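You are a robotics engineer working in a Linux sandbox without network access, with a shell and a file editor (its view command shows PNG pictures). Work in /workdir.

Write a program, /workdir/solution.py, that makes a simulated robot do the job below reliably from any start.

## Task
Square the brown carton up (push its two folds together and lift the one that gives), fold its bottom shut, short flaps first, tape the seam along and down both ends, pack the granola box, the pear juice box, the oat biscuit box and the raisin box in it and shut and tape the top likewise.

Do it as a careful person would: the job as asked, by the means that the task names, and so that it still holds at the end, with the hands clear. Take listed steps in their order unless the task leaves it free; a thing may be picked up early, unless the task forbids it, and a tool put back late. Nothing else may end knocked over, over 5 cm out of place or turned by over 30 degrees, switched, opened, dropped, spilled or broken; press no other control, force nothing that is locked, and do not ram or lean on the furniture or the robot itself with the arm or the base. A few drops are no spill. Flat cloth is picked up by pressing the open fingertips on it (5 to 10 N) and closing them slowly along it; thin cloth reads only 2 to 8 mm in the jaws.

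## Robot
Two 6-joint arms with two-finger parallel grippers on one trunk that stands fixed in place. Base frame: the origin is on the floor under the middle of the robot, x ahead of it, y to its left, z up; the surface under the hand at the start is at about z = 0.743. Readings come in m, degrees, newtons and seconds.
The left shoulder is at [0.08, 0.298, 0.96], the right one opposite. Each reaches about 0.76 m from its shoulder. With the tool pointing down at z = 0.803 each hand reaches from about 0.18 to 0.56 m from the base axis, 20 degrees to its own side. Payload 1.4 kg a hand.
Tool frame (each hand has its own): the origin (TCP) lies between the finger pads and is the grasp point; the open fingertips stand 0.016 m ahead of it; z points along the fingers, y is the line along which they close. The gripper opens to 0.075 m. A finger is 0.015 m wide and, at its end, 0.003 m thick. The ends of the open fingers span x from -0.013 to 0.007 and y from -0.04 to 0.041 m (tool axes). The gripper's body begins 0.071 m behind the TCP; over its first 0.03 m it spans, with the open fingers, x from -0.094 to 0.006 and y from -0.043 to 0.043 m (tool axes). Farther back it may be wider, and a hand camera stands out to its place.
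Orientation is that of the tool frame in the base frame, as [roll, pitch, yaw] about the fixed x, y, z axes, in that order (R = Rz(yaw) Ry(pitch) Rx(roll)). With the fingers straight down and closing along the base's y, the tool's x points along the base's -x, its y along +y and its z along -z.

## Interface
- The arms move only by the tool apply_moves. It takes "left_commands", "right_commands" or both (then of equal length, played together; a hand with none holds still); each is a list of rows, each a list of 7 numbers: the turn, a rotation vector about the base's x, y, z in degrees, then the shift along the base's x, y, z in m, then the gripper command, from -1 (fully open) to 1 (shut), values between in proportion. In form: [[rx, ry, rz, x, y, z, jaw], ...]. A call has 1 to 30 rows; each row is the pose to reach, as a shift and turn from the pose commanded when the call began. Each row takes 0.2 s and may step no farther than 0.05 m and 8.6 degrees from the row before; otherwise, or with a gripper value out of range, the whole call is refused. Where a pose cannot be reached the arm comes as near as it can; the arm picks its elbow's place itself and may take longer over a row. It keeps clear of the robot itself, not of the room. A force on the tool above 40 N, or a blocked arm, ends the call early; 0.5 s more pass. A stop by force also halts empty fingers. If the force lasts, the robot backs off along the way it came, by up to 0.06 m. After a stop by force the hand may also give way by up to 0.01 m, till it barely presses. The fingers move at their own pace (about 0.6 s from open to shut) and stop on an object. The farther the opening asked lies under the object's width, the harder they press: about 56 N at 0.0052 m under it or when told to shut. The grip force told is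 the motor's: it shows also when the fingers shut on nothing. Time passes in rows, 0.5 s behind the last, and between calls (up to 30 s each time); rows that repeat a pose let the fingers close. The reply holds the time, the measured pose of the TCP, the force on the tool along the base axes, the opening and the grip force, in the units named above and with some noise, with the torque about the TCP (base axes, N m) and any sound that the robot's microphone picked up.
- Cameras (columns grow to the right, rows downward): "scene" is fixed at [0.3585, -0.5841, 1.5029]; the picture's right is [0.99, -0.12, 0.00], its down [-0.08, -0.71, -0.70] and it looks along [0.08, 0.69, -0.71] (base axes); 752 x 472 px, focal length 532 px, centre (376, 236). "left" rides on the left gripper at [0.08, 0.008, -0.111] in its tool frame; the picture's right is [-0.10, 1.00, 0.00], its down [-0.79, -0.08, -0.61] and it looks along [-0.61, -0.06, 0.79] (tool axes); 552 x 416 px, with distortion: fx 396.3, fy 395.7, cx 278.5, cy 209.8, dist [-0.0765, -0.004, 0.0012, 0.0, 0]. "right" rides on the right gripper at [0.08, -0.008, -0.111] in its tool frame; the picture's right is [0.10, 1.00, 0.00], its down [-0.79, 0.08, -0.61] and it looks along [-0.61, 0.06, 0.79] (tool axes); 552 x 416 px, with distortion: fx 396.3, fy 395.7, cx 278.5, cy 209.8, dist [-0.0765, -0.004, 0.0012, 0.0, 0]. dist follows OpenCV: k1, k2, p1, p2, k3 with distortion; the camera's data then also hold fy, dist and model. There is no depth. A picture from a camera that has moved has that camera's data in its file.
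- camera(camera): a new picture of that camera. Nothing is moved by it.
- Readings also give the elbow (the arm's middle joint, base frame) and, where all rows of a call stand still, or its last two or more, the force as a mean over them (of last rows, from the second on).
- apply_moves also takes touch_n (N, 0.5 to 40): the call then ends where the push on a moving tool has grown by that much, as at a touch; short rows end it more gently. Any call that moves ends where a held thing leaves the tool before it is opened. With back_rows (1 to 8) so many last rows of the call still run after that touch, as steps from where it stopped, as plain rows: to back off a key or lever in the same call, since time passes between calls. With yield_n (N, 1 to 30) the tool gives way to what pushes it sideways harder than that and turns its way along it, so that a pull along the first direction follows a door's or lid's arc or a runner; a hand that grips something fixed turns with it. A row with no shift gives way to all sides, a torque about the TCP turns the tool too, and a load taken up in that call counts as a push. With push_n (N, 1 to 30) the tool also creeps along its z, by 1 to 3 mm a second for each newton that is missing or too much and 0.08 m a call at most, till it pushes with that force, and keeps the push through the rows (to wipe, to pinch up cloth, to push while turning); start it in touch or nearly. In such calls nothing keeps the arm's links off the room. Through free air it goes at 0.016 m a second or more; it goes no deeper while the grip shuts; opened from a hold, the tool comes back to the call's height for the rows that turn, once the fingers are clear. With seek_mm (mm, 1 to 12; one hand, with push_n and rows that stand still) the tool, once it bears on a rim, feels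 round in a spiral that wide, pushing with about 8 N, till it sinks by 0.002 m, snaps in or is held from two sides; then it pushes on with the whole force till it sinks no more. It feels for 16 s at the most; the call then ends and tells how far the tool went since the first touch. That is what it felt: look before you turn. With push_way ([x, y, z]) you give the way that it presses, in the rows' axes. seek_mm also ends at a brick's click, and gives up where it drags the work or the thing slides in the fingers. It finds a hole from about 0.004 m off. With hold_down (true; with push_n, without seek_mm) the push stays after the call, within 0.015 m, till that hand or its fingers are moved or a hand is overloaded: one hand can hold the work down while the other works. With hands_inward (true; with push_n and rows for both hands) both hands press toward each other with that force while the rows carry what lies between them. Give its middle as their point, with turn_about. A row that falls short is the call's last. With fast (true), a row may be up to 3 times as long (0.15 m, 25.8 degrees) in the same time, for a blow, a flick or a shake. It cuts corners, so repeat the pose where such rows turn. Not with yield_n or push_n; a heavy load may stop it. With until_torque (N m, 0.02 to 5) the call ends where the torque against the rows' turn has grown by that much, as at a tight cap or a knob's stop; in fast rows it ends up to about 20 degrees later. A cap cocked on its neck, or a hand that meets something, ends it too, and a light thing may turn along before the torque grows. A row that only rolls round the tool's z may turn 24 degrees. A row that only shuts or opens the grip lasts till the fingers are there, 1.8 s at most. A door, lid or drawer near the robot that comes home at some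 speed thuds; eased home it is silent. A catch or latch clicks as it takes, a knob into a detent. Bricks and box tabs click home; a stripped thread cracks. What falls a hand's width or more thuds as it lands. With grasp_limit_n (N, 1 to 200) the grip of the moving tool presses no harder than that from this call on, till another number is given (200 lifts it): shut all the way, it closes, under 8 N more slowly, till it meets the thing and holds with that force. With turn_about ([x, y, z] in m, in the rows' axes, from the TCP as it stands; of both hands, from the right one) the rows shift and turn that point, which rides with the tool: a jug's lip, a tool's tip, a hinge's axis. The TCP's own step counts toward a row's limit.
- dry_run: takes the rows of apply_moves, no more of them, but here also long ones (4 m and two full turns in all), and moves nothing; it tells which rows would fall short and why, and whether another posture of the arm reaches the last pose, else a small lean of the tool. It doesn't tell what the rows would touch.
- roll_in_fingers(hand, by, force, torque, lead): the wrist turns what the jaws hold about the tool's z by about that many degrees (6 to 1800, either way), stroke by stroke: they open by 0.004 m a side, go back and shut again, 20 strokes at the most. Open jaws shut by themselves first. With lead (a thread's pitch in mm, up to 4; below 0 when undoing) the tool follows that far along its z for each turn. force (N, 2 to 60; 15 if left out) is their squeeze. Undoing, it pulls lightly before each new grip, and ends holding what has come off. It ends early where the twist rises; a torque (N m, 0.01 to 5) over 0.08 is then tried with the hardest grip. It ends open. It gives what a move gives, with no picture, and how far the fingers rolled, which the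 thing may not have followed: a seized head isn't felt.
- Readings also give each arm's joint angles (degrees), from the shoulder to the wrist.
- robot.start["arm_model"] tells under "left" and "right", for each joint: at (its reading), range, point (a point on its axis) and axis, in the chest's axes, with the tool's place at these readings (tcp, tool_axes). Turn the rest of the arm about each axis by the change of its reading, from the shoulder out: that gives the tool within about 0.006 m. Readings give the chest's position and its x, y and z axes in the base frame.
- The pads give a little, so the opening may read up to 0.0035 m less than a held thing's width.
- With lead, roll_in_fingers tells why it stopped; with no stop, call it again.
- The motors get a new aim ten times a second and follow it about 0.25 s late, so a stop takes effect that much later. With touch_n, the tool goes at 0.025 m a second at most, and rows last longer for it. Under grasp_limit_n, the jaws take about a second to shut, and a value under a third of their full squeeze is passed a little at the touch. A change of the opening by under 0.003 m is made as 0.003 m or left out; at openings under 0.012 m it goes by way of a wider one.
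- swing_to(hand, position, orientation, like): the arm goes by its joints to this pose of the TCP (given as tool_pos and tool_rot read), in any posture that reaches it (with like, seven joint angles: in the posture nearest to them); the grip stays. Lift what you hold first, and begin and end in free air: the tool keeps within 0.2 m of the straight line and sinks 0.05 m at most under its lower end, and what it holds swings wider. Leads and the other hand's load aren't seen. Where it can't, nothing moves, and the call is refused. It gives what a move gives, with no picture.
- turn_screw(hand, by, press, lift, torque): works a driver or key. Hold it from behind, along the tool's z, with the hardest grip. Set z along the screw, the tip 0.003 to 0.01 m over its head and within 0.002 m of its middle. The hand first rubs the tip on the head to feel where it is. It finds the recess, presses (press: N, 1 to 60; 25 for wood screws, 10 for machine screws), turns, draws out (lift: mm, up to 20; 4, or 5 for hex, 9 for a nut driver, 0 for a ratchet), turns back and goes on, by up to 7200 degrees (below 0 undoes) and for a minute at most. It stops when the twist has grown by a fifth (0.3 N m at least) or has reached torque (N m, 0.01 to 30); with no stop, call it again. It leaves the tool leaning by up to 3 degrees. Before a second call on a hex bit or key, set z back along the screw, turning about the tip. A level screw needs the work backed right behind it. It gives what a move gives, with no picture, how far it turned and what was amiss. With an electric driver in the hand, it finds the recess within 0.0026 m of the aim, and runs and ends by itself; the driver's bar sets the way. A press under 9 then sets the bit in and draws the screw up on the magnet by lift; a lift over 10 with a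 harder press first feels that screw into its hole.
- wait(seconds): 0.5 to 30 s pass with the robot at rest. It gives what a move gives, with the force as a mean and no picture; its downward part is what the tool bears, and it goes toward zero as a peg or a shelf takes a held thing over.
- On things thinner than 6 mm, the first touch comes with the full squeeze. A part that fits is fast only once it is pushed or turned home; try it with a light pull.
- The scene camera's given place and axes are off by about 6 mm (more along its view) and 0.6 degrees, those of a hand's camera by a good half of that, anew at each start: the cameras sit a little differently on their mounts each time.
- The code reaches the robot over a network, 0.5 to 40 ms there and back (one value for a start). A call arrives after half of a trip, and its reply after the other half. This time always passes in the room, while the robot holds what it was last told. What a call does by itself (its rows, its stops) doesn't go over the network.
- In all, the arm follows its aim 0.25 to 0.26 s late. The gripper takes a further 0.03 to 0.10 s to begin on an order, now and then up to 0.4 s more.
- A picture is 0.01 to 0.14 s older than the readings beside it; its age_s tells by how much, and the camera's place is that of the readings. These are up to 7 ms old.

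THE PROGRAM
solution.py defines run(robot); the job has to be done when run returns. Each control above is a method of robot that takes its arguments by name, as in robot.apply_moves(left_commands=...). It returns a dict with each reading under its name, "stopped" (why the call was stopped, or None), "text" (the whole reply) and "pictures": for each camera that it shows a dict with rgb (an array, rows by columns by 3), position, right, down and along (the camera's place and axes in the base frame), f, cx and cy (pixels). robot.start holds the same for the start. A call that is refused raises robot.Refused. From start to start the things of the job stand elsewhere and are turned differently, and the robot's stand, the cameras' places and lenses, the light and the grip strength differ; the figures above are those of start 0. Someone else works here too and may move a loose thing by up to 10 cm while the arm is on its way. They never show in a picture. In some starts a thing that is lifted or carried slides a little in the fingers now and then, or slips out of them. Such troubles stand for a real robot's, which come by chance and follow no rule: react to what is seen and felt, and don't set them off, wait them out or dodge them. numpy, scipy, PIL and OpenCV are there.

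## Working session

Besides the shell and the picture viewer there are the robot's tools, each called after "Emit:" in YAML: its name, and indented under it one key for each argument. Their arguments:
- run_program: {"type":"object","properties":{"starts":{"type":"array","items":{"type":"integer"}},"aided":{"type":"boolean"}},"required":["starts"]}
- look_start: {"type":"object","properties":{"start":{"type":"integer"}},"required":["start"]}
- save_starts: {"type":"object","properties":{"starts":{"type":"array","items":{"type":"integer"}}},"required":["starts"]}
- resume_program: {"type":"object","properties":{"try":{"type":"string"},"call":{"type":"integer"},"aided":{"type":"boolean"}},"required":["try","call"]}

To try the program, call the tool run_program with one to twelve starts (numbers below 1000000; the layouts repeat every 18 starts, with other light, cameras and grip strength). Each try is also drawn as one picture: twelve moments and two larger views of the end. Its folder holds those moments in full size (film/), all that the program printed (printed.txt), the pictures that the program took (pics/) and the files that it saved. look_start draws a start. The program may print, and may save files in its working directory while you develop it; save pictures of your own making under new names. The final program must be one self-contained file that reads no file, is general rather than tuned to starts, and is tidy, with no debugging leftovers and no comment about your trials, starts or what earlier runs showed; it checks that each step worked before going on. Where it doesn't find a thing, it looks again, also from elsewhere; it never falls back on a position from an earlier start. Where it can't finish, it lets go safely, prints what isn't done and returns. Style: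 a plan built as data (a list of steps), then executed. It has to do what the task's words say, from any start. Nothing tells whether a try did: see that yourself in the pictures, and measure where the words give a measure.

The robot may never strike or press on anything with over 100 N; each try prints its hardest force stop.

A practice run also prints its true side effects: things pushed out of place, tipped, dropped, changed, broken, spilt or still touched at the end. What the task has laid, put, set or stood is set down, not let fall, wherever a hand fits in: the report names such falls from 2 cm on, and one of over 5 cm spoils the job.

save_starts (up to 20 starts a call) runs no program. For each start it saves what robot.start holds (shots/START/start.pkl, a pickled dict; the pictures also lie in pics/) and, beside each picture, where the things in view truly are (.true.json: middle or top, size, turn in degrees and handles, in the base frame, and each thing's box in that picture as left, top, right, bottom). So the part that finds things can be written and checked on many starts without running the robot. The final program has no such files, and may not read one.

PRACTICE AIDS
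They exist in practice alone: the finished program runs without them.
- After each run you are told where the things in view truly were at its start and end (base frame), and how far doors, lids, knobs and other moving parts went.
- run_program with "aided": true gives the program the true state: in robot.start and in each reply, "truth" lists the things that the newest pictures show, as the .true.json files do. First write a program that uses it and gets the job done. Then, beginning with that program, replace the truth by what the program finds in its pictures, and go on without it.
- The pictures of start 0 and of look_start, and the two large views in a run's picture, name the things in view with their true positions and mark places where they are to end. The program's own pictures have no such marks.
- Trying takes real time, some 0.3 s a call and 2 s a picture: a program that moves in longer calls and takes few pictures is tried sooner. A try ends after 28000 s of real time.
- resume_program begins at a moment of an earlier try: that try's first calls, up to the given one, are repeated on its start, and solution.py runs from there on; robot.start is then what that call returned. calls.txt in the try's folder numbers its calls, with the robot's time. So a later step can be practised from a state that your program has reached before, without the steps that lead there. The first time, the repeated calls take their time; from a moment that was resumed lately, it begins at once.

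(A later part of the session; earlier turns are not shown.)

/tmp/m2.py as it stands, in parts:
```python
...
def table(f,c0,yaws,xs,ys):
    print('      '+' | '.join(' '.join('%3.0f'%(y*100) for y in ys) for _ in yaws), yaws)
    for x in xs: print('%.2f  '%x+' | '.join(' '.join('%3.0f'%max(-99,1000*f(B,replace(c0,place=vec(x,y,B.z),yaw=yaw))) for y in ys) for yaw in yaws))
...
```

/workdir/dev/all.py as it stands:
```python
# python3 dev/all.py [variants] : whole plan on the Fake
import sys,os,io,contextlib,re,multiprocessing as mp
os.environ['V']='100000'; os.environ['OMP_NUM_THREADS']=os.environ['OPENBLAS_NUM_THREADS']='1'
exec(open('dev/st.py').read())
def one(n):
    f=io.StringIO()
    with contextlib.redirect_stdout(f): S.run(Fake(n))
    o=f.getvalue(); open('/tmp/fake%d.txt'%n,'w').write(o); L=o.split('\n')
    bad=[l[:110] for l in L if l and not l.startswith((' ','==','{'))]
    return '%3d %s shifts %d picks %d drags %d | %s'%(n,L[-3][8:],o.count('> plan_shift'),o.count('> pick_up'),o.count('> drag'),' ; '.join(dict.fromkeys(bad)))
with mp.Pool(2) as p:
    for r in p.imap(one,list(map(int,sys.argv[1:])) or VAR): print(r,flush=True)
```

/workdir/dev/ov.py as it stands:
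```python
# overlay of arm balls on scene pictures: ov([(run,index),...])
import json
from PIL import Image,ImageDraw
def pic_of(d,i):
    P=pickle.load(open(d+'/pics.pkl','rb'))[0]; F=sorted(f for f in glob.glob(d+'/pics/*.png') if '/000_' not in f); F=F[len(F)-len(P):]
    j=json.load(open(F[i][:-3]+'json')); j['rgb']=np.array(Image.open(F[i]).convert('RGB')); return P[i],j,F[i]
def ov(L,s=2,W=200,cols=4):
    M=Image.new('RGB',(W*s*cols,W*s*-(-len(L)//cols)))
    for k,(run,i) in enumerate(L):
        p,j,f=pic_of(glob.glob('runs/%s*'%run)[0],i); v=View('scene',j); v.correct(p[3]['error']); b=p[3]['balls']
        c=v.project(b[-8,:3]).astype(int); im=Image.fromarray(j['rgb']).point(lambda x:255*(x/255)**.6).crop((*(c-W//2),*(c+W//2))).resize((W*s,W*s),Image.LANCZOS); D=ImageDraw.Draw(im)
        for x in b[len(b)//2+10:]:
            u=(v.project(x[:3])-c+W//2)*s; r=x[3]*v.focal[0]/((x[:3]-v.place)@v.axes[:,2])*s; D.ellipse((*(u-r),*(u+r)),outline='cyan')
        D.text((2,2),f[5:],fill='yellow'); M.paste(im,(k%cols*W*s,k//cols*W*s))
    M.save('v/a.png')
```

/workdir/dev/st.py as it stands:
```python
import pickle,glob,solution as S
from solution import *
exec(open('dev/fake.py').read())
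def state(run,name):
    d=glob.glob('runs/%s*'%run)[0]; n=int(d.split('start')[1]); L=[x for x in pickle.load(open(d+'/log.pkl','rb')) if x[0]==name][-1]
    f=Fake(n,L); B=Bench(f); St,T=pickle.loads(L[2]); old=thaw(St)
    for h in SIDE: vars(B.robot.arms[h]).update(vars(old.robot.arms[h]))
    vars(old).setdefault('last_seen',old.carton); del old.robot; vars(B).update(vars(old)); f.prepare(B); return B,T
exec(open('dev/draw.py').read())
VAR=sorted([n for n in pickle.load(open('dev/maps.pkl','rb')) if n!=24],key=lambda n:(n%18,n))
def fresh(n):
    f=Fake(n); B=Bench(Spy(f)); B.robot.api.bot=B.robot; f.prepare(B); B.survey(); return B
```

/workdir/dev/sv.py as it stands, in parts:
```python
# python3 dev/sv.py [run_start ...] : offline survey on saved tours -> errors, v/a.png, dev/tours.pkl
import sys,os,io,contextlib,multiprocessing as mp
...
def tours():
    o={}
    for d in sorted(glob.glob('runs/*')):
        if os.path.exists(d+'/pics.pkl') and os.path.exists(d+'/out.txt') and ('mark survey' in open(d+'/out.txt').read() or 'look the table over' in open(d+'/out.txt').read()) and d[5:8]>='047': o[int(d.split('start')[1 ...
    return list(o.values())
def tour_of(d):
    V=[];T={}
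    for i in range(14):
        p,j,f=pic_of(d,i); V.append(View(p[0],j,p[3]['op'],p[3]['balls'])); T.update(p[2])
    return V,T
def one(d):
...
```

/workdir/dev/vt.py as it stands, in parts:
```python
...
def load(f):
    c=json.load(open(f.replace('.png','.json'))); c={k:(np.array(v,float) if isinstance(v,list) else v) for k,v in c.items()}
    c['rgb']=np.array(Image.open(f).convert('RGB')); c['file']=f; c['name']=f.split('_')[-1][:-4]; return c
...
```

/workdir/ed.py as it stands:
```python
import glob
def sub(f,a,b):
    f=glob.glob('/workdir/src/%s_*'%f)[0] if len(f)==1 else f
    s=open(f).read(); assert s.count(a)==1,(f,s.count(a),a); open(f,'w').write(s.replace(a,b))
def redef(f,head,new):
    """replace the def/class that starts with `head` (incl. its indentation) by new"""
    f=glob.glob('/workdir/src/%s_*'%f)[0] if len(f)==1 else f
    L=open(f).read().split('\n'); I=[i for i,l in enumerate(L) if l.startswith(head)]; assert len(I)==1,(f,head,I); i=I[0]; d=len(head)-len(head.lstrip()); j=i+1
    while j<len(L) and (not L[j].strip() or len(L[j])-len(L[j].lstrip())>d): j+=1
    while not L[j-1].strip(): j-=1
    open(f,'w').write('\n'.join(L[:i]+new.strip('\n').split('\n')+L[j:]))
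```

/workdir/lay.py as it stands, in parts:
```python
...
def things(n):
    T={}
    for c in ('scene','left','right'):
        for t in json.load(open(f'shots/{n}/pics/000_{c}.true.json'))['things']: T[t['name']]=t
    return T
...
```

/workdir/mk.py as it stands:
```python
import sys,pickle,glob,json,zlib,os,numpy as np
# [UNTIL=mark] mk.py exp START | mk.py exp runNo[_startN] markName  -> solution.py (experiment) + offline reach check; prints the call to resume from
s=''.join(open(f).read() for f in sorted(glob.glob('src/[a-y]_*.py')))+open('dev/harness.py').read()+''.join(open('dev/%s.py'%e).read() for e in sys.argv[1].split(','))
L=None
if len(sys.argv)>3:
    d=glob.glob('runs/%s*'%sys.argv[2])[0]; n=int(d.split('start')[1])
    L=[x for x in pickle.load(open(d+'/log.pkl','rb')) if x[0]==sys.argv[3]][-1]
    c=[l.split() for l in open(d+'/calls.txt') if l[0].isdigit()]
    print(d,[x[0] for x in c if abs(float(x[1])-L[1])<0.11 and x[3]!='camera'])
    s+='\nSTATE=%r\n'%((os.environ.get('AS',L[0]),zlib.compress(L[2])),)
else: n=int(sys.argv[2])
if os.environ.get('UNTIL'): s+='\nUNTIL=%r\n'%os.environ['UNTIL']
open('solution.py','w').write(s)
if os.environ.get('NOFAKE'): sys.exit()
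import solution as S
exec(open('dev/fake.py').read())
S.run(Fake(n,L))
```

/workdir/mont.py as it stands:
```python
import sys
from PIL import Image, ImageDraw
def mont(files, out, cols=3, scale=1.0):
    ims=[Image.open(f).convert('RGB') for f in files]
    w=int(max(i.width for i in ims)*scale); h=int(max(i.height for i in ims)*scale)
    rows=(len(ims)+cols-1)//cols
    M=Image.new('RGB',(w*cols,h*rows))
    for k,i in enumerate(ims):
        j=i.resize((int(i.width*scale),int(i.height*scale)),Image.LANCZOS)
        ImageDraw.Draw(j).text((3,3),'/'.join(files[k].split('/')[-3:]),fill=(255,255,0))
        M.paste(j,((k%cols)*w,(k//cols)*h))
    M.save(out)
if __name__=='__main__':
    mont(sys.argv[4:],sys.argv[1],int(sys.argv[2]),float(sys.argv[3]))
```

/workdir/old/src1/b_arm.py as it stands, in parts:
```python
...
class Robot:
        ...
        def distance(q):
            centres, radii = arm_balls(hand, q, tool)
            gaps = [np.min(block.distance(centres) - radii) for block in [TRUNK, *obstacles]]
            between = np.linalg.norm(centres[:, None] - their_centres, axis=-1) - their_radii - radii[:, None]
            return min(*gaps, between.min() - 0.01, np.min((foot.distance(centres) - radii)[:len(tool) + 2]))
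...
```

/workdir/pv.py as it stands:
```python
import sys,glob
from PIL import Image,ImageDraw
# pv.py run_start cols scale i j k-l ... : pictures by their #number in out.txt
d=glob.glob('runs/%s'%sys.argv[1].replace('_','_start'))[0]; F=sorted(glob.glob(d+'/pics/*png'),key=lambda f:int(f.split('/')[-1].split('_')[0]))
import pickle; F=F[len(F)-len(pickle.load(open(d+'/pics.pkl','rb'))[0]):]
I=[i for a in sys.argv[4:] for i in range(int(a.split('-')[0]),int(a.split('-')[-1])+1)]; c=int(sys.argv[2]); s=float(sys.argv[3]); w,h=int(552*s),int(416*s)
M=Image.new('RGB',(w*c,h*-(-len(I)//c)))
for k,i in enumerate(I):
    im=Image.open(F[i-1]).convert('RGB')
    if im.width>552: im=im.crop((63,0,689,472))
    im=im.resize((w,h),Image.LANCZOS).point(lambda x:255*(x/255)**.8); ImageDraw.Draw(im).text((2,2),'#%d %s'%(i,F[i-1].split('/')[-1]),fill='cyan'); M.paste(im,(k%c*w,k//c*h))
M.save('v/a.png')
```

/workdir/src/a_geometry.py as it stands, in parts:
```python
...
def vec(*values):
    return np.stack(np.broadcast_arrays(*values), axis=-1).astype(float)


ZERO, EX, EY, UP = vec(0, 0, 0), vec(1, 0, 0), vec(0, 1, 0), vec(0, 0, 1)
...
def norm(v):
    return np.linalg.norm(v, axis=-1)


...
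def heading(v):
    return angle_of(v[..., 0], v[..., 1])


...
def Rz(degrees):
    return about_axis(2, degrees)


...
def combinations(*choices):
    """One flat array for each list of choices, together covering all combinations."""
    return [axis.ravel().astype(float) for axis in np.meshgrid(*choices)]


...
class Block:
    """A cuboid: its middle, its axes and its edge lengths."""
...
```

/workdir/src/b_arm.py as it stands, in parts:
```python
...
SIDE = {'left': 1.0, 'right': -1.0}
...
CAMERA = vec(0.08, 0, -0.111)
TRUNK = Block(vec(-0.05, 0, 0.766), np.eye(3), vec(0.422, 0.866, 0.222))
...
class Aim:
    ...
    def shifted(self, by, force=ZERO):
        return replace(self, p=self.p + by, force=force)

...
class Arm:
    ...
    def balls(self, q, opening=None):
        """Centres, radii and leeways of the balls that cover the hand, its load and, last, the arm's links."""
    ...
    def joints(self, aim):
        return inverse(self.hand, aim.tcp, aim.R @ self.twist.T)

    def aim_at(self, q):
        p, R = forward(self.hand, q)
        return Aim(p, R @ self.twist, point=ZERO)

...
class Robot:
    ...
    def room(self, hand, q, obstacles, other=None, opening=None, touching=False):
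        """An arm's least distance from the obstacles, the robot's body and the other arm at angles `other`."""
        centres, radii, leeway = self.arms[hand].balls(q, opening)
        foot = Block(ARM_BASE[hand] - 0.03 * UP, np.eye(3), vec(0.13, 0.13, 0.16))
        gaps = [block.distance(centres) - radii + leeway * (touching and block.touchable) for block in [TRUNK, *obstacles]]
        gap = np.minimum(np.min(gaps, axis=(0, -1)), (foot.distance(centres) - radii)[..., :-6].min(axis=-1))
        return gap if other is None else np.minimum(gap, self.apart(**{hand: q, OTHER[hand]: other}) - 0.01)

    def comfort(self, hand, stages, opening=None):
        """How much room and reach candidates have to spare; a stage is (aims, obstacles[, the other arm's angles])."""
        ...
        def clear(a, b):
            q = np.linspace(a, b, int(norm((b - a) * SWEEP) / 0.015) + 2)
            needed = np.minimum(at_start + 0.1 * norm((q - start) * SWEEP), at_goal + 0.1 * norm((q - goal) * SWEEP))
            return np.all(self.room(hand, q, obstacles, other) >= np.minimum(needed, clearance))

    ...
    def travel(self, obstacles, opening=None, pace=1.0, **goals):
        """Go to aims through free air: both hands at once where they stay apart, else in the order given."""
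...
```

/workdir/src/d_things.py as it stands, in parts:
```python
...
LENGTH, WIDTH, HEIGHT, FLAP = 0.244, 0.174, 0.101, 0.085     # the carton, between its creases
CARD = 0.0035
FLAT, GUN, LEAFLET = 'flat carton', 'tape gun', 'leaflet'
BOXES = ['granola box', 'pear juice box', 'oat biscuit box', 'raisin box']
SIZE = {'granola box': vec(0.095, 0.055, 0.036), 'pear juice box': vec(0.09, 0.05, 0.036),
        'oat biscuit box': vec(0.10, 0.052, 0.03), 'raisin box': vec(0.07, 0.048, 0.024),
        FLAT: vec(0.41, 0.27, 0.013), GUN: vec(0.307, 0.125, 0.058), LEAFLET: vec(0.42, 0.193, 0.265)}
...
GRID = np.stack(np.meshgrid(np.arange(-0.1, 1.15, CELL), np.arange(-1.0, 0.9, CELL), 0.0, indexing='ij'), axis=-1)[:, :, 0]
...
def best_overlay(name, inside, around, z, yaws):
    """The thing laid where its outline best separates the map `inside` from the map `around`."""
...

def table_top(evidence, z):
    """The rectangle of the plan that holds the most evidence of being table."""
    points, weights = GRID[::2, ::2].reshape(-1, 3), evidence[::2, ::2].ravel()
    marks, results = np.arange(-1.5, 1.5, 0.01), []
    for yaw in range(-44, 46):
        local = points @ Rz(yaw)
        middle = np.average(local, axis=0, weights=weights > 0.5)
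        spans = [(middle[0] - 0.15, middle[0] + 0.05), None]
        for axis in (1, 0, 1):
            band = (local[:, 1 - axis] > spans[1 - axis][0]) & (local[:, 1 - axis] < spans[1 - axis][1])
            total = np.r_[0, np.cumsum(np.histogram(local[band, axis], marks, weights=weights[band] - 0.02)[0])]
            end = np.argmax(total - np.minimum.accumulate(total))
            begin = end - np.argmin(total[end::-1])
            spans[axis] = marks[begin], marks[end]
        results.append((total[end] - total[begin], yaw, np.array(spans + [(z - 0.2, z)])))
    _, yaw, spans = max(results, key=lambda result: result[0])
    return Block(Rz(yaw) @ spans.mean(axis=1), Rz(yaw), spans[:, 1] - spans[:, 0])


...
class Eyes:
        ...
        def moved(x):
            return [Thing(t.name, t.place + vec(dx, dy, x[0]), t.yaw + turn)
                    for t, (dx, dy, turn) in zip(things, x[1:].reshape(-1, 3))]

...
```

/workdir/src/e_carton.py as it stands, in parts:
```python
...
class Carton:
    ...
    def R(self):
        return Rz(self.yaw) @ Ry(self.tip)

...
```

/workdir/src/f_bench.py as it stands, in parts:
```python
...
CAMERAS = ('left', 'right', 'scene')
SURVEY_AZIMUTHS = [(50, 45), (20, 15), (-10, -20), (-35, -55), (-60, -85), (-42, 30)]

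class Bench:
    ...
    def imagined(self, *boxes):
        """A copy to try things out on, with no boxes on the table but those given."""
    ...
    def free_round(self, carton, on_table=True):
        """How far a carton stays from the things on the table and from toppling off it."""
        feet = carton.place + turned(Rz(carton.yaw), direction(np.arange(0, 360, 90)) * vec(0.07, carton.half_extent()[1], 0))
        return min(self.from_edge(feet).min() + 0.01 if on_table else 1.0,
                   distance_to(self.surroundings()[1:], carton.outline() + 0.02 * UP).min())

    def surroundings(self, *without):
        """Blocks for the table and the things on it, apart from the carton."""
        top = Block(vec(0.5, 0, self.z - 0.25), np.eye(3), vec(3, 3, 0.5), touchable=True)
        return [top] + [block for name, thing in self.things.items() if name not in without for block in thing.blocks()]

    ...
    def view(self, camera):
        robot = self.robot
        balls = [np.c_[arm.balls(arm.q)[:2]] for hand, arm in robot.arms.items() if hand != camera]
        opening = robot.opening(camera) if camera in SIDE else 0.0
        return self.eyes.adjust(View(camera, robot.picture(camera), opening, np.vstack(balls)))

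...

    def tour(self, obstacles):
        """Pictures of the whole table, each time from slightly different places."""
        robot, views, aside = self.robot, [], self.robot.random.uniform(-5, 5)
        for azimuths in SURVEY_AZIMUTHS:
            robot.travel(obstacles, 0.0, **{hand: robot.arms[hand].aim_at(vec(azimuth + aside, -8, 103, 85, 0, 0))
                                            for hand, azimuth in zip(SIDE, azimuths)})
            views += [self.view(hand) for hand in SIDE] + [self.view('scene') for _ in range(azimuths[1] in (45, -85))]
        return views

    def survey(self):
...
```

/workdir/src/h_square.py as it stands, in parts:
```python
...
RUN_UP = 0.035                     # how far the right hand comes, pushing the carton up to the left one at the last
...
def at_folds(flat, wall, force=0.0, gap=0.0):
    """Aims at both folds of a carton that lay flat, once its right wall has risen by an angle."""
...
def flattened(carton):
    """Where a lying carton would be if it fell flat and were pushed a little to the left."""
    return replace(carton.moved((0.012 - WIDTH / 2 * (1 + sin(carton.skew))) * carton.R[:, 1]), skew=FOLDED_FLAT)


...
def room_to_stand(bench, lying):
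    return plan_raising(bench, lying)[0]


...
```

View /workdir/v/a.png

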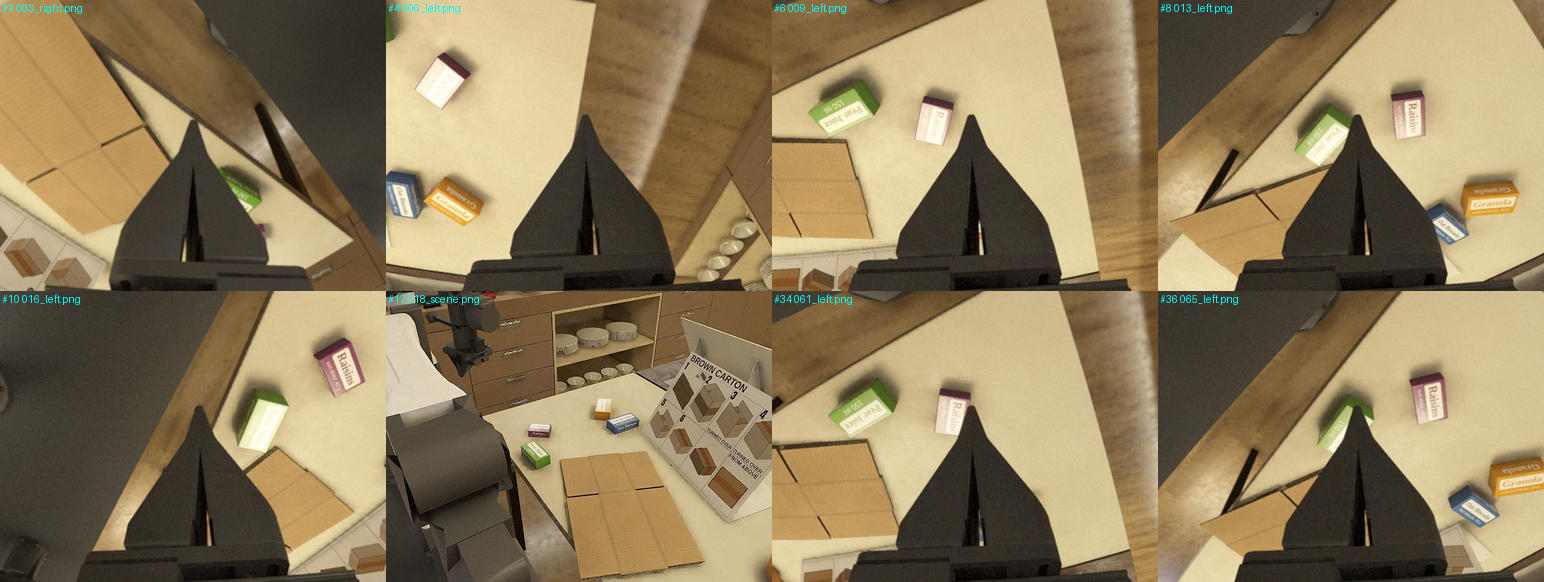

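```bash
cd /workdir && python3 pv.py 088_29 4 0.7 7 9 11 37 && cp v/a.png v/b.png && python3 pv.py 088_11 4 0.7 5 7 9 11 && python3 mont.py v/c.png 1 1 v/b.png v/a.png
```

```text
(no output)
```

View /workdir/v/c.png

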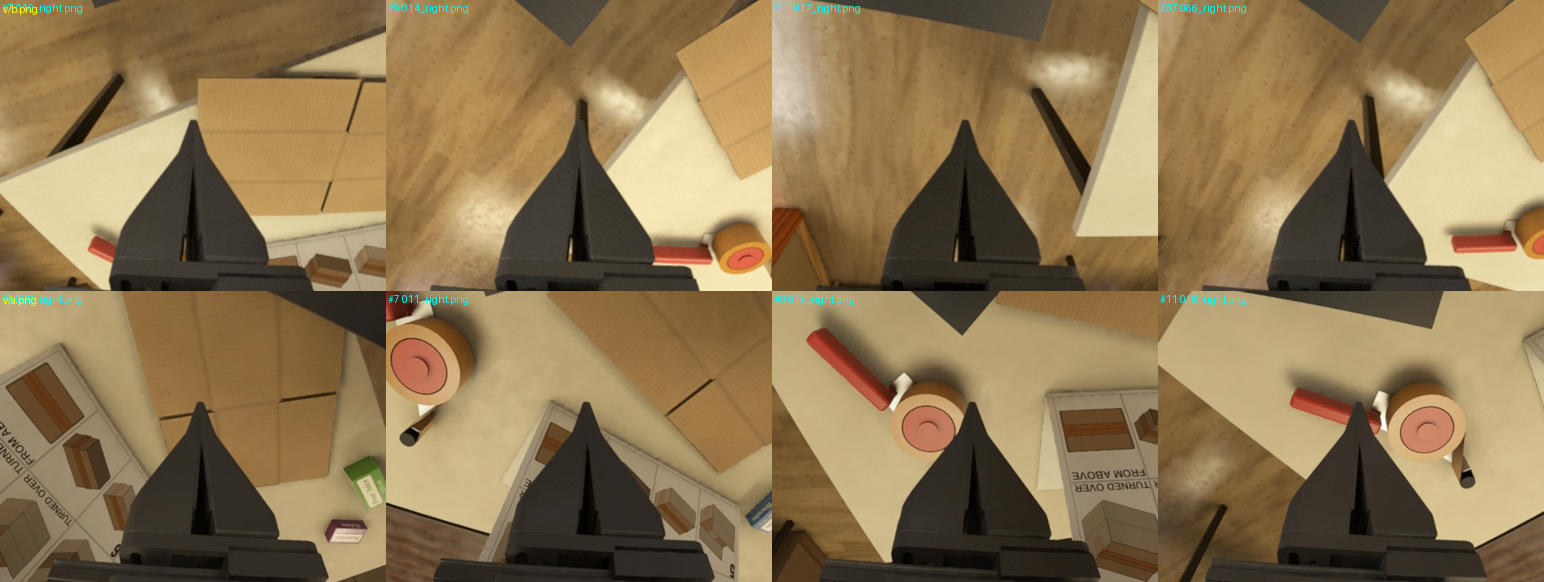

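```bash
cd /workdir && cat > /tmp/t2.py <<'EOF'
LIB=1
exec(open('dev/sv.py').read())
E=[]
old=S.table_top
def tt(e,z): E.append(e); return old(e,z)
S.table_top=tt
D=tours(); out={}
def job(d):
    E.clear(); r=one(d); return d,E[0],r[3]
with mp.Pool(2) as p: R=p.map(job,D)
pickle.dump([(d,e,vars(t)) for d,e,t in R],open('/tmp/evid.pkl','wb'))
ims=[np.uint8((e[::-1,::-1]+1)*127) for d,e,t in R]
ims=[cv2.putText(cv2.resize(i,None,fx=.7,fy=.7),d[5:],(3,12),0,.45,255) for i,(d,_,_) in zip(ims,R)]
ims+=[0*ims[0]]*(-len(ims)%6)
cv2.imwrite('v/a.png',np.vstack([np.hstack(ims[i:i+6]) for i in range(0,len(ims),6)]))
B=fresh(0)
for q in ((-8,103,85),(-8,103,62),(-8,120,85),(5,110,55)):
    a=B.robot.arms['right'].aim_at(vec(0,*q,0,0)); print(q,a.p.round(2),a.R[:,2].round(2),(a.p+a.R@CAMERA).round(2))
EOF
V=0 python3 /tmp/t2.py 2>&1 | tail -5
```

```text
(-8, 103, 85) [ 0.25 -0.3   1.02] [ 0.  0. -1.] [ 0.17 -0.3   1.13]
(-8, 103, 62) [ 0.35 -0.3   1.02] [ 0.39  0.   -0.92] [ 0.23 -0.3   1.09]
(-8, 120, 85) [ 0.18 -0.3   0.97] [-0.29  0.   -0.96] [ 0.14 -0.3   1.1 ]
(5, 110, 55) [ 0.35 -0.3   0.93] [ 0.17  0.   -0.98] [ 0.25 -0.3   1.02]
```

View /workdir/v/a.png

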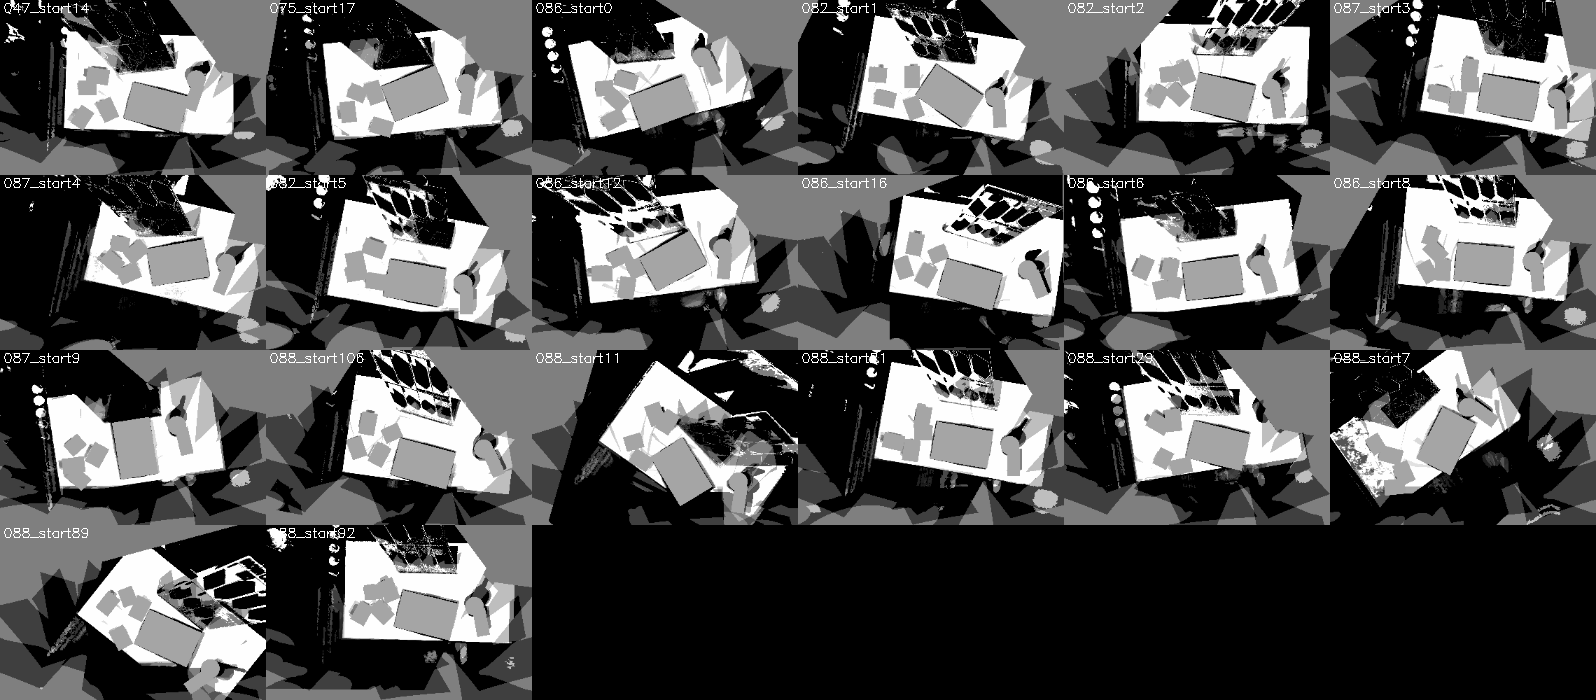

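```bash
cd /workdir && cat > /tmp/t3.py <<'EOF'
exec(open('dev/st.py').read())
import time
SIZE['table']=vec(.69,1.2,.2)
for d,e,t in pickle.load(open('/tmp/evid.pkl','rb')):
    t=Block(**t); e=np.float32(e); t0=time.time()
    s,th=best_overlay('table',e,-e,0,range(-50,51))
    o=(th.place-t.centre)@t.R
    print(d[5:],'%.2f'%s,'near %.0f left %.0f right %.0f'%((o[0]-.345+t.size[0]/2)*1000,(o[1]+.6-t.size[1]/2)*1000,(o[1]-.6+t.size[1]/2)*1000),th.yaw-round(heading(t.R[:,0])),'%.1fs'%(time.time()-t0))
EOF
V=0 OMP_NUM_THREADS=1 python3 /tmp/t3.py
```

```text
047_start14 1.25 near -99 left -4 right 6 0 1.6s
075_start17 1.24 near -97 left 13 right 13 0 1.6s
086_start0 1.26 near -90 left 26 right 16 0 1.6s
082_start1 1.35 near -96 left -11 right -11 0 1.7s
082_start2 1.44 near -97 left -7 right -7 0 1.7s
087_start3 1.21 near -94 left -13 right 7 0 1.7s
087_start4 1.11 near -96 left -21 right -21 0 1.7s
082_start5 1.40 near -90 left 0 right -10 0 1.7s
086_start12 1.42 near -95 left 13 right 23 0 1.6s
086_start16 1.49 near -90 left -12 right -22 0 1.6s
086_start6 1.50 near -91 left 9 right 19 0 1.6s
086_start8 1.45 near -96 left -5 right -5 0 1.6s
087_start9 1.32 near -103 left 16 right -4 1 1.7s
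088_start106 1.25 near -105 left -12 right -12 -1 1.6s
088_start11 0.93 near -75 left -62 right -692 0 1.6s
088_start21 1.42 near -92 left -10 right -20 0 1.6s
088_start29 1.11 near -103 left 13 right 33 -1 1.6s
088_start7 1.22 near -82 left 73 right 53 1 1.7s
088_start89 1.12 near -77 left -64 right -54 0 1.7s
088_start92 1.31 near -96 left 0 right -10 0 1.6s
```

```bash
cd /workdir && cat > /tmp/e.py <<'EOF'
exec(open('ed.py').read())
redef('d','def table_top(','''def table_top(evidence, z):
    """The table's outline, laid where it holds the most evidence of being table."""
    marks, results = np.arange(-1.5, 1.5, 0.01), []
    for yaw in range(-50, 51):
        plan = np.histogram2d(*(GRID.reshape(-1, 3) @ Rz(yaw)).T[:2], marks, weights=evidence.ravel())[0]
        held = cv2.blur(plan, [round(100 * side) for side in TABLE_SIZE[1::-1]])
        middle = vec(*marks[list(np.unravel_index(held.argmax(), held.shape))], z - TABLE_SIZE[2] / 2)
        results.append((held.max(), Block(Rz(yaw) @ middle, Rz(yaw), TABLE_SIZE)))
    return max(results, key=lambda result: result[0])[1]
''')
sub('d',"CARD = 0.0035\n","CARD = 0.0035\nTABLE_SIZE = vec(0.7, 1.2, 0.2)\n")
sub('f',"SURVEY_AZIMUTHS = [(50, 45), (20, 15), (-10, -20), (-35, -55), (-60, -85), (-42, 30)]",
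"""# The stops of a look round: where the left and the right arm point, and how far the wrists are bent down.
TOUR = [(50, 45, 85), (20, 15, 85), (-10, -20, 85), (-35, -55, 85), (-60, -85, 85), (15, -55, 62), (-20, -10, 62), (-42, 30, 85)]""")
redef('f','    def tour(','''    def tour(self, obstacles):
        """Pictures of the whole table, each time from slightly different places."""
        robot, views, aside = self.robot, [], self.robot.random.uniform(-5, 5)
        for stop, (*azimuths, wrist) in enumerate(TOUR):
            robot.travel(obstacles, 0.0, **{hand: robot.arms[hand].aim_at(vec(azimuth + aside, -8, 103, wrist, 0, 0))
                                            for hand, azimuth in zip(SIDE, azimuths)})
            views += [self.view(camera) for camera in (SIDE if stop % 4 else CAMERAS)]
        return views
''')
sub('dev/sv.py',"for i in range(14):","for i in range(14 if d[5:8]<='088' else 18):")
EOF
python3 /tmp/e.py; NOFAKE=1 python3 mk.py p 0
cat > /tmp/t3.py <<'EOF'
exec(open('dev/st.py').read())
import time
for d,e,t in pickle.load(open('/tmp/evid.pkl','rb')):
    t=Block(**t); t0=time.time()
    th=table_top(e,0)
    o=(th.centre-t.centre)@t.R
    print(d[5:],'near %.0f left %.0f right %.0f'%((o[0]-.35+t.size[0]/2)*1000,(o[1]+.6-t.size[1]/2)*1000,(o[1]-.6+t.size[1]/2)*1000),round(heading(th.R[:,0])-heading(t.R[:,0])),'%.1fs'%(time.time()-t0))
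EOF
V=0 OMP_NUM_THREADS=1 python3 /tmp/t3.py
```

```text
047_start14 near -10 left -0 right 10 0 0.2s
075_start17 near -6 left -1 right -1 1 0.2s
086_start0 near 0 left -0 right -10 0 0.2s
082_start1 near -10 left -0 right 0 0 0.3s
082_start2 near 0 left -0 right 0 0 0.2s
087_start3 near 5 left 2 right 22 1 0.2s
087_start4 near -10 left -0 right 0 0 0.3s
082_start5 near 0 left -0 right -10 0 0.3s
086_start12 near -10 left -0 right 10 0 0.3s
086_start16 near 0 left -0 right -10 0 0.2s
086_start6 near 0 left -0 right 10 0 0.2s
086_start8 near 0 left -0 right 0 0 0.2s
087_start9 near -7 left 9 right -11 1 0.3s
088_start106 near -10 left -0 right 0 0 0.3s
088_start11 near 0 left -10 right -640 0 0.2s
088_start21 near 0 left -0 right -10 0 0.3s
088_start29 near 0 left -0 right 20 0 0.2s
088_start7 near -7 left 21 right 1 1 0.2s
088_start89 near -10 left -9 right 1 -1 0.2s
088_start92 near 0 left -0 right -10 0 0.2s
```

```bash
cd /workdir && python3 dev/sv.py 088_7 088_11 088_89 && cat > /tmp/t4.py <<'EOF'
exec(open('dev/st.py').read())
B,T=state('088_start29','survey'); M=pickle.load(open('dev/maps.pkl','rb'))
th={k:(t.place,t.yaw) for k,t in B.things.items()}; th[FLAT]=(B.carton.place,B.carton.yaw-90)
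M[29]=(th,vars(B.table),None); pickle.dump(M,open('dev/maps.pkl','wb')); print(B.things[GUN])
EOF
V=0 python3 /tmp/t4.py; python3 dev/all.py 7 11 89 21 29 106 92
```

```text
088_start7 gran -3,-3,-1 | pear -4,-2,-1 | oat  -2,-3,0 | rais -2,-5,-2 | tape ? | leaf ? | flat [-3. -3. -2.] 0 table [0.7 1.2] 35
088_start11 gran -2,-1,6 | pear -2,-1,1 | oat  -1,0,5 | rais -0,-1,-1 | tape -5,-6,0 | leaf -10,-3,0 | flat [-4.  0. -3.] 0 table [0.7 1.2] -36
088_start89 gran -6,-1,-1 | pear -4,-2,-0 | oat  -6,-2,-0 | rais -5,-2,-2 | tape -11,-3,-0 | leaf 1,-62,1 | flat [-9. -2.  2.] -0 table [0.7 1.2] -39
Thing(name='tape gun', place=array([ 0.677, -0.546,  0.74 ]), yaw=np.float64(30.626361571309655))
  7 end 244.3 cpu 27 shifts 3 picks 0 drags 0 | fold the long bottom flaps: there is no place on the table for this work ; GAVE UP (Failed) at longs
 11 end 61.7 cpu 4 shifts 0 picks 0 drags 0 | square the carton up: there is no place on the table for this work ; GAVE UP (Failed) at square
 89 end 911.2 cpu 22 shifts 5 picks 10 drags 2 | 
 21 end 958.7 cpu 21 shifts 6 picks 12 drags 1 | 
 29 end 928.7 cpu 20 shifts 6 picks 11 drags 1 | 
106 end 858.9 cpu 16 shifts 5 picks 9 drags 0 | 
 92 end 934.3 cpu 19 shifts 5 picks 11 drags 2 | 
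```

```bash
cd /workdir && cat > /tmp/t1.py <<'EOF'
import os; os.environ['V']='0'
exec(open('dev/st.py').read())
B=fresh(11); bare=B.imagined(); c=B.carton
R=[]
for x,y,t in zip(*combinations(np.arange(-5,5)*.03,np.arange(-3,9)*.04,range(-60,31,10))):
    s=replace(c,place=vec(.45+x,-.2+y,B.z),yaw=t)
    if bare.free_round(s)<.0: continue
    flat, leftward = flattened(s), s.R[:, 1]
    tube = replace(flat.moved(0.15 * leftward), skew=0.0)
    stages = [at_folds(flat, 0, gap=RUN_UP), *(at_folds(flat, wall) for wall in (0, 50, 100, 140))]
    parts=[bare.robot.comfort(hand, [(stage[hand].shifted(-0.01 * UP), bare.surroundings()[1:]) for stage in stages], 0.0)[0] for hand in SIDE]+[bare.free_round(s),bare.free_round(flat.moved(0.09 * leftward), on_table=False), bare.free_round(tube)]
    if min(parts)>-.02: parts.append(room_to_stand(bare,tube))
    R.append((round(min(parts[:5]),3),round(.45+x,2),round(-.2+y,2),t,np.round(parts,3)))
for r in sorted(R,key=lambda r:-r[0])[:14]: print('  ',*r)
import json,collections
EOF
python3 /tmp/t1.py; grep -n "def comfort" -A22 src/b_arm.py; grep -n "    def room" -A24 src/b_arm.py; cat lay.py | head -20
```

```text
   -0.002 0.3 -0.16 -10.0 [ 0.041 -0.002  0.005  0.034  0.053  0.02 ]
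   -0.002 0.36 -0.04 0.0 [ 0.048  0.008  0.009  0.073 -0.002  0.022]
   -0.003 0.33 -0.12 -10.0 [ 0.071 -0.003  0.     0.04   0.054  0.024]
   -0.003 0.33 -0.08 0.0 [ 0.018 -0.002  0.003  0.067 -0.003  0.02 ]
   -0.008 0.39 -0.12 -20.0 [ 0.085 -0.008  0.001  0.007  0.062  0.027]
   -0.01 0.33 -0.08 -10.0 [ 0.071 -0.01   0.014  0.066  0.03   0.024]
   -0.011 0.3 -0.12 -10.0 [ 0.041 -0.011  0.008  0.059  0.029  0.02 ]
   -0.014 0.36 -0.12 -20.0 [ 0.085 -0.014  0.001  0.026  0.082  0.027]
   -0.015 0.36 -0.04 -10.0 [ 0.084 -0.015  0.02   0.073  0.031  0.027]
   -0.018 0.3 -0.16 -20.0 [ 0.091 -0.018  0.001  0.038  0.075  0.027]
   -0.018 0.3 -0.08 -10.0 [ 0.041 -0.018  0.033  0.086  0.006  0.02 ]
   -0.019 0.36 -0.08 0.0 [ 0.048 -0.019  0.005  0.047  0.021  0.022]
   -0.019 0.33 -0.04 -10.0 [ 0.071 -0.019  0.039  0.093  0.007  0.024]
   -0.02 0.33 -0.12 -20.0 [ 0.086 -0.02   0.007  0.044  0.076]
298:    def comfort(self, hand, stages, opening=None):
299-        """How much room and reach candidates have to spare; a stage is (aims, obstacles[, the other arm's angles])."""
300-        solved = [self.arms[hand].joints(stage[0]) for stage in stages]
301-        spare = np.atleast_1d(0.002 * np.min(np.broadcast_arrays(*[slack for _, slack in solved]), axis=0))
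302-        for (q, _), (_, *around) in zip(solved, stages):
303-            fit = spare > 0
304-            q = np.broadcast_to(q, (len(spare), 6))[fit]
305-            spare[fit] = np.minimum(spare[fit], self.room(hand, q, *around, opening=opening, touching=True))
306-        return spare
307-
308-    def route(self, hand, goal, obstacles, other, clearance=0.025):
309-        """Joint angles that lead to the goal with room to spare, by way of up to two corners."""
310-        start = self.arms[hand].q
311-        at_start, at_goal = self.room(hand, np.array([start, goal]), obstacles, other) - 0.003
312-
313-        def clear(a, b):
314-            q = np.linspace(a, b, int(norm((b - a) * SWEEP) / 0.015) + 2)
315-            needed = np.minimum(at_start + 0.1 * norm((q - start) * SWEEP), at_goal + 0.1 * norm((q - goal) * SWEEP))
316-            return np.all(self.room(hand, q, obstacles, other) >= np.minimum(needed, clearance))
317-
318-        if clear(start, goal):
319-            return [start, goal]
320-        scatter = self.random.normal(0, (0.6, 0.6, 0.7, 1, 1, 1), (1200, 6)) * np.linspace(8, 70, 1200)[:, None]
290:    def room(self, hand, q, obstacles, other=None, opening=None, touching=False):
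291-        """An arm's least distance from the obstacles, the robot's body and the other arm at angles `other`."""
292-        centres, radii, leeway = self.arms[hand].balls(q, opening)
293-        foot = Block(ARM_BASE[hand] - 0.03 * UP, np.eye(3), vec(0.13, 0.13, 0.16))
294-        gaps = [block.distance(centres) - radii + leeway * (touching and block.touchable) for block in [TRUNK, *obstacles]]
295-        gap = np.minimum(np.min(gaps, axis=(0, -1)), (foot.distance(centres) - radii)[..., :-6].min(axis=-1))
296-        return gap if other is None else np.minimum(gap, self.apart(**{hand: q, OTHER[hand]: other}) - 0.01)
297-
298-    def comfort(self, hand, stages, opening=None):
299-        """How much room and reach candidates have to spare; a stage is (aims, obstacles[, the other arm's angles])."""
300-        solved = [self.arms[hand].joints(stage[0]) for stage in stages]
301-        spare = np.atleast_1d(0.002 * np.min(np.broadcast_arrays(*[slack for _, slack in solved]), axis=0))
302-        for (q, _), (_, *around) in zip(solved, stages):
303-            fit = spare > 0
304-            q = np.broadcast_to(q, (len(spare), 6))[fit]
305-            spare[fit] = np.minimum(spare[fit], self.room(hand, q, *around, opening=opening, touching=True))
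306-        return spare
307-
308-    def route(self, hand, goal, obstacles, other, clearance=0.025):
309-        """Joint angles that lead to the goal with room to spare, by way of up to two corners."""
310-        start = self.arms[hand].q
311-        at_start, at_goal = self.room(hand, np.array([start, goal]), obstacles, other) - 0.003
312-
313-        def clear(a, b):
314-            q = np.linspace(a, b, int(norm((b - a) * SWEEP) / 0.015) + 2)
import json,sys,glob,numpy as np
def things(n):
    T={}
    for c in ('scene','left','right'):
        for t in json.load(open(f'shots/{n}/pics/000_{c}.true.json'))['things']: T[t['name']]=t
    return T
if __name__=='__main__':
  for n in sorted((int(x.split('/')[1]) for x in glob.glob('shots/*')),key=lambda n:(n%18,n)):
    T=things(n); o=[]
    for k in ('brown carton','granola box','pear juice box','oat biscuit box','raisin box','red tape gun'):
        t=T.get(k); o.append('%s %5.2f %5.2f %4d'%(k[:3],*t['centre'][:2],t['yaw']) if t else k[:3]+' '*17)
    print('%3d'%n,' | '.join(o))
```

```bash
cd /workdir && sed -n 1,135p src/b_arm.py; cat > /tmp/t1.py <<'EOF'
import os; os.environ['V']='0'
exec(open('dev/st.py').read())
B=fresh(11); bare=B.imagined(); c=B.carton
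for x,y,t in((.36,-.04,-10),(.33,-.08,-10)):
    s=replace(c,place=vec(x,y,B.z),yaw=t); flat=flattened(s)
    for st in [at_folds(flat, 0, gap=RUN_UP), *(at_folds(flat, wall) for wall in (0, 50, 100, 140))]:
        q,sl=B.robot.arms['right'].joints(st['right'].shifted(-.01*UP)); ce,r,l=B.robot.arms['right'].balls(q,0.0)
        G=np.array([b.distance(ce)-r for b in [TRUNK]+bare.surroundings()[1:]]); i=np.unravel_index(G.argmin(),G.shape)
        print(q.round(),sl.round(1),i,G.min().round(3),B.robot.room('right',q,[],opening=0.).round(3))
from lay import things
import collections
C=collections.defaultdict(list)
for n in range(108):
    t=things(n).get('granola box') or things(n).get('pear juice box') or {'centre':[0,0]}
    for k in C:
        if k[0]==n%18 and norm(np.array(k[1])-t['centre'][:2])<.04: C[k].append(n); break
    else: C[n%18,tuple(t['centre'][:2])].append(n)
print([v for k,v in sorted(C.items())])
EOF
python3 /tmp/t1.py | sed 's/np.int64//g'
```

```text
# ---------------------------------------------------------------- the arms

SIDE = {'left': 1.0, 'right': -1.0}
OTHER = {'left': 'right', 'right': 'left'}
ARM_BASE = {hand: vec(0.06, 0.3 * side, 0.96) for hand, side in SIDE.items()}
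UPPER_ARM, FOREARM, FOREARM_BEND, WRIST = 0.264, 0.2523, 13.76, 0.074
WRIST_TO_TCP = vec(0.044, 0, 0.1665)
Q_MIN, Q_MAX = vec(-148, -88, 20, -88, -88, -118), vec(173, 118, 175, 88, 88, 118)
SWEEP = vec(8, 7, 6, 4, 3, 2) / 1000               # about how far the hand goes per degree of a joint
STIFFNESS = vec(80, 80, 80, 10, 10, 10)            # N m per radian
FULL_OPENING = 0.075
TIP = vec(-0.003, 0, 0.016)                        # between the fingertips, in the tool frame
CAMERA = vec(0.08, 0, -0.111)
TRUNK = Block(vec(-0.05, 0, 0.766), np.eye(3), vec(0.422, 0.866, 0.222))


def joint_places(hand, q):
    """Shoulder, elbow, both wrist joints and the tool's axes for joint angles q."""
    azimuth, lift, bend, flex, yaw, roll = np.moveaxis(q, -1, 0)
    pitch = lift + bend + flex
    pitches = vec(90, lift, lift + bend - FOREARM_BEND, pitch)[..., None]
    links = (sin(pitches) * direction(azimuth)[..., None, :] + cos(pitches) * UP)
    places = ARM_BASE[hand] + np.cumsum(links * [[0.02], [UPPER_ARM], [FOREARM], [WRIST]], axis=-2)
    return *np.moveaxis(places, -2, 0), Rz(azimuth) @ Ry(pitch) @ Rx(yaw) @ Rz(roll)


def forward(hand, q):
    *_, knuckle, R = joint_places(hand, q)
    return knuckle + R @ WRIST_TO_TCP, R


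def inverse(hand, p, R):
    """Joint angles for a tool pose, and how many degrees they stay inside their range."""
    c = p - R @ WRIST_TO_TCP - ARM_BASE[hand]
    azimuth = heading(c)
    M = Rz(-azimuth) @ R
    yaw = -np.degrees(np.arcsin(np.clip(M[..., 1, 2], -1, 1)))
    pitch = (angle_of(M[..., 2, 2], M[..., 0, 2]) + 30) % 360 - 30
    out, up = norm(c * LEVEL) - 0.02 - WRIST * sin(pitch), c[..., 2] - WRIST * cos(pitch)
    span = np.hypot(out, up)
    bend = np.degrees(np.arccos(np.clip((span ** 2 - UPPER_ARM ** 2 - FOREARM ** 2) / (2 * UPPER_ARM * FOREARM), -1, 1)))
    shoulder = angle_of(up, out) - angle_of(UPPER_ARM + FOREARM * cos(bend), FOREARM * sin(bend))
    elbow = bend + FOREARM_BEND
    q = vec(azimuth, shoulder, elbow, pitch - shoulder - elbow, yaw, angle_of(M[..., 1, 1], M[..., 1, 0]))
    return q, np.minimum(np.minimum(q - Q_MIN, Q_MAX - q).min(axis=-1), (UPPER_ARM + FOREARM - span) * 600)


def lean_for(hand, q, force, point):
    """How far the soft joints must be aimed past q to exert a force at a point of the tool."""
    shoulder, elbow, wrist, knuckle, R = joint_places(hand, q)
    at = knuckle + R @ (WRIST_TO_TCP + point)
    across = Rz(q[0])[:, 1]
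    axes = np.array([UP, across, across, across, R @ Rz(-q[5])[:, 0], R[:, 2]])
    places = np.array([ARM_BASE[hand], shoulder, elbow, wrist, knuckle, knuckle])
    return np.degrees(np.cross(axes, at - places) @ force / STIFFNESS)


def friction(q):
    """The degrees by which each joint trails; the shoulder trails more as the arm reaches out."""
    return vec(0.35, 0.88 + 0.95 * sin(q[1]), 0.95, 0.75, 0.6, 0.5)


def hand_balls(opening):
    """Balls that cover the hand and its camera: x, y, z in the tool frame, radius, and leeway for touching."""
    half = opening / 2
    paired = np.array([(-0.003, half + 0.001, 0.009, 0.007, 0.03), (-0.010, half + 0.003, -0.012, 0.012, 0.014),
                       (-0.020, 0.7 * half + 0.008, -0.038, 0.020, 0.007),
                       (-0.016, 0.021, -0.082, 0.024, 0), (-0.071, 0.021, -0.086, 0.024, 0)])
    single = [(-0.044, 0, -0.125, 0.036, 0), (0.082, 0, -0.122, 0.027, 0), (0.03, 0, -0.13, 0.014, 0)]
    return np.vstack([paired, paired * (1, -1, 1, 1, 1), single])


@dataclass
class Aim:
    """Where a point of the tool is to be, how the tool is turned and what force it exerts there."""
    p: np.ndarray
    R: np.ndarray
    force: np.ndarray = field(default_factory=ZERO.copy)
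    point: np.ndarray = field(default_factory=TIP.copy)

    @property
    def tcp(self):
        return self.p - self.R @ self.point

    def __getitem__(self, index):
        return replace(self, p=self.p[index] if self.p.ndim > 1 else self.p,
                       R=self.R[index] if self.R.ndim > 2 else self.R)

    def shifted(self, by, force=ZERO):
        return replace(self, p=self.p + by, force=force)

    def toward(self, goal, share):
        start = self.tcp + self.R @ goal.point
        return Aim(start + (goal.p - start) * share, from_rotvec(to_rotvec(goal.R @ self.R.T) * share) @ self.R,
                   self.force + (goal.force - self.force) * share, goal.point)

    def rows_to(self, goal, step, turn):
        shift, angle = norm(goal.p - self.tcp - self.R @ goal.point), norm(to_rotvec(goal.R @ self.R.T))
        return max(1, math.ceil(max(shift / step, angle / turn, norm(goal.force - self.force) / 4) - 1e-6))


class Arm:
    """What is known of one arm: its aim, its last command and what it carries."""

    def __init__(self, hand):
        self.hand = hand
        self.opening = FULL_OPENING
        self.twist = np.eye(3)                     # from the tool's axes as read to the real ones
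        self.aim = self.q = self.command = self.drag = self.trim = None
        self.weight = self.weight_at = self.load_balls = None
        self.carry()

    def start_from(self, p, R):
        self.command, self.aim = Aim(p, R, point=ZERO), Aim(p, R @ self.twist, point=ZERO)
        self.q = inverse(self.hand, p, R)[0]
        self.drag, self.trim = np.zeros(6), np.zeros(6)

    def carry(self, weight=0.0, weight_at=ZERO, balls=()):
        self.weight, self.weight_at, self.load_balls = weight, weight_at, np.reshape(balls, (-1, 5))

    def balls(self, q, opening=None):
        """Centres, radii and leeways of the balls that cover the hand, its load and, last, the arm's links."""
        tool = np.vstack([hand_balls(self.opening if opening is None else opening), self.load_balls])
        shoulder, elbow, wrist, knuckle, R = joint_places(self.hand, q)
        motor = knuckle - 0.068 * (R @ Rz(-q[..., 5]))[..., 0]
        links = [motor, knuckle, *(wrist + (elbow - wrist) * k for k in (0, 0.25, 0.5, 0.75, 1)),
                 *(elbow + (shoulder - elbow) * k for k in (0.3, 0.6))]
        on_tool = knuckle[..., None, :] + (tool[:, :3] @ self.twist.T + WRIST_TO_TCP) @ np.swapaxes(R, -1, -2)
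        return (np.concatenate([on_tool, np.stack(links, axis=-2)], axis=-2),
                np.r_[tool[:, 3], 0.04, 0.04, 0.045, 0.04, 0.04, 0.052, 0.07, 0.045, 0.045], np.r_[tool[:, 4], np.zeros(9)])

    def joints(self, aim):
        return inverse(self.hand, aim.tcp, aim.R @ self.twist.T)

[ -9.  26. 137.  17.  -8.  76.] 37.6 ((4), (4)) 0.042 0.114
[ -1.  26. 137.  16.  -8.  84.] 34.2 ((4), (4)) 0.059 0.12
[ 23.   7. 120.  51.  12. 107.] 10.8 ((0), (21)) 0.143 0.143
[ 47.  36.  72.  84.  26. 124.] -5.9 ((0), (21)) 0.123 0.123
[ 55.  66.  32.  95.  29. 123.] -7.3 ((0), (21)) 0.08 0.08
[-19.  23. 142.  16.  -8.  66.] 33.2 ((4), (13)) 0.031 0.084
[-11.  23. 143.  14.  -8.  74.] 32.1 ((4), (4)) 0.053 0.09
[ 17.  -2. 130.  49.  12. 101.] 16.8 ((0), (8)) 0.117 0.117
[ 46.  25.  90.  78.  26. 123.] -5.0 ((0), (21)) 0.134 0.134
[ 55.  48.  67.  79.  29. 123.] -5.0 ((0), (11)) 0.101 0.101
[[0, 18, 36, 54, 72, 90], [19, 55, 73, 91], [1, 37], [2, 20, 38, 56, 74], [92], [3, 57, 75, 93], [21, 39], [58, 94], [4, 22, 40, 76], [5, 59, 77, 95], [23, 41], [24, 78], [6, 42, 60, 96], [7, 97], [25, 43, 61, 79], [8, 26, 44, 62, 80, 98], [9, 27, 45, 63, 81, 99], [10, 28, 46, 64, 82, 100], [29, 47, 65], [11, 83, 101], [12, 30, 48, 66, 84, 102], [13, 31, 49, 67, 85, 103], [14, 32, 50, 68, 86, 104], [15, 33, 51, 69, 87, 105], [106], [16, 34, 52, 70, 88], [17, 35, 53, 71, 107], [89]]
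```

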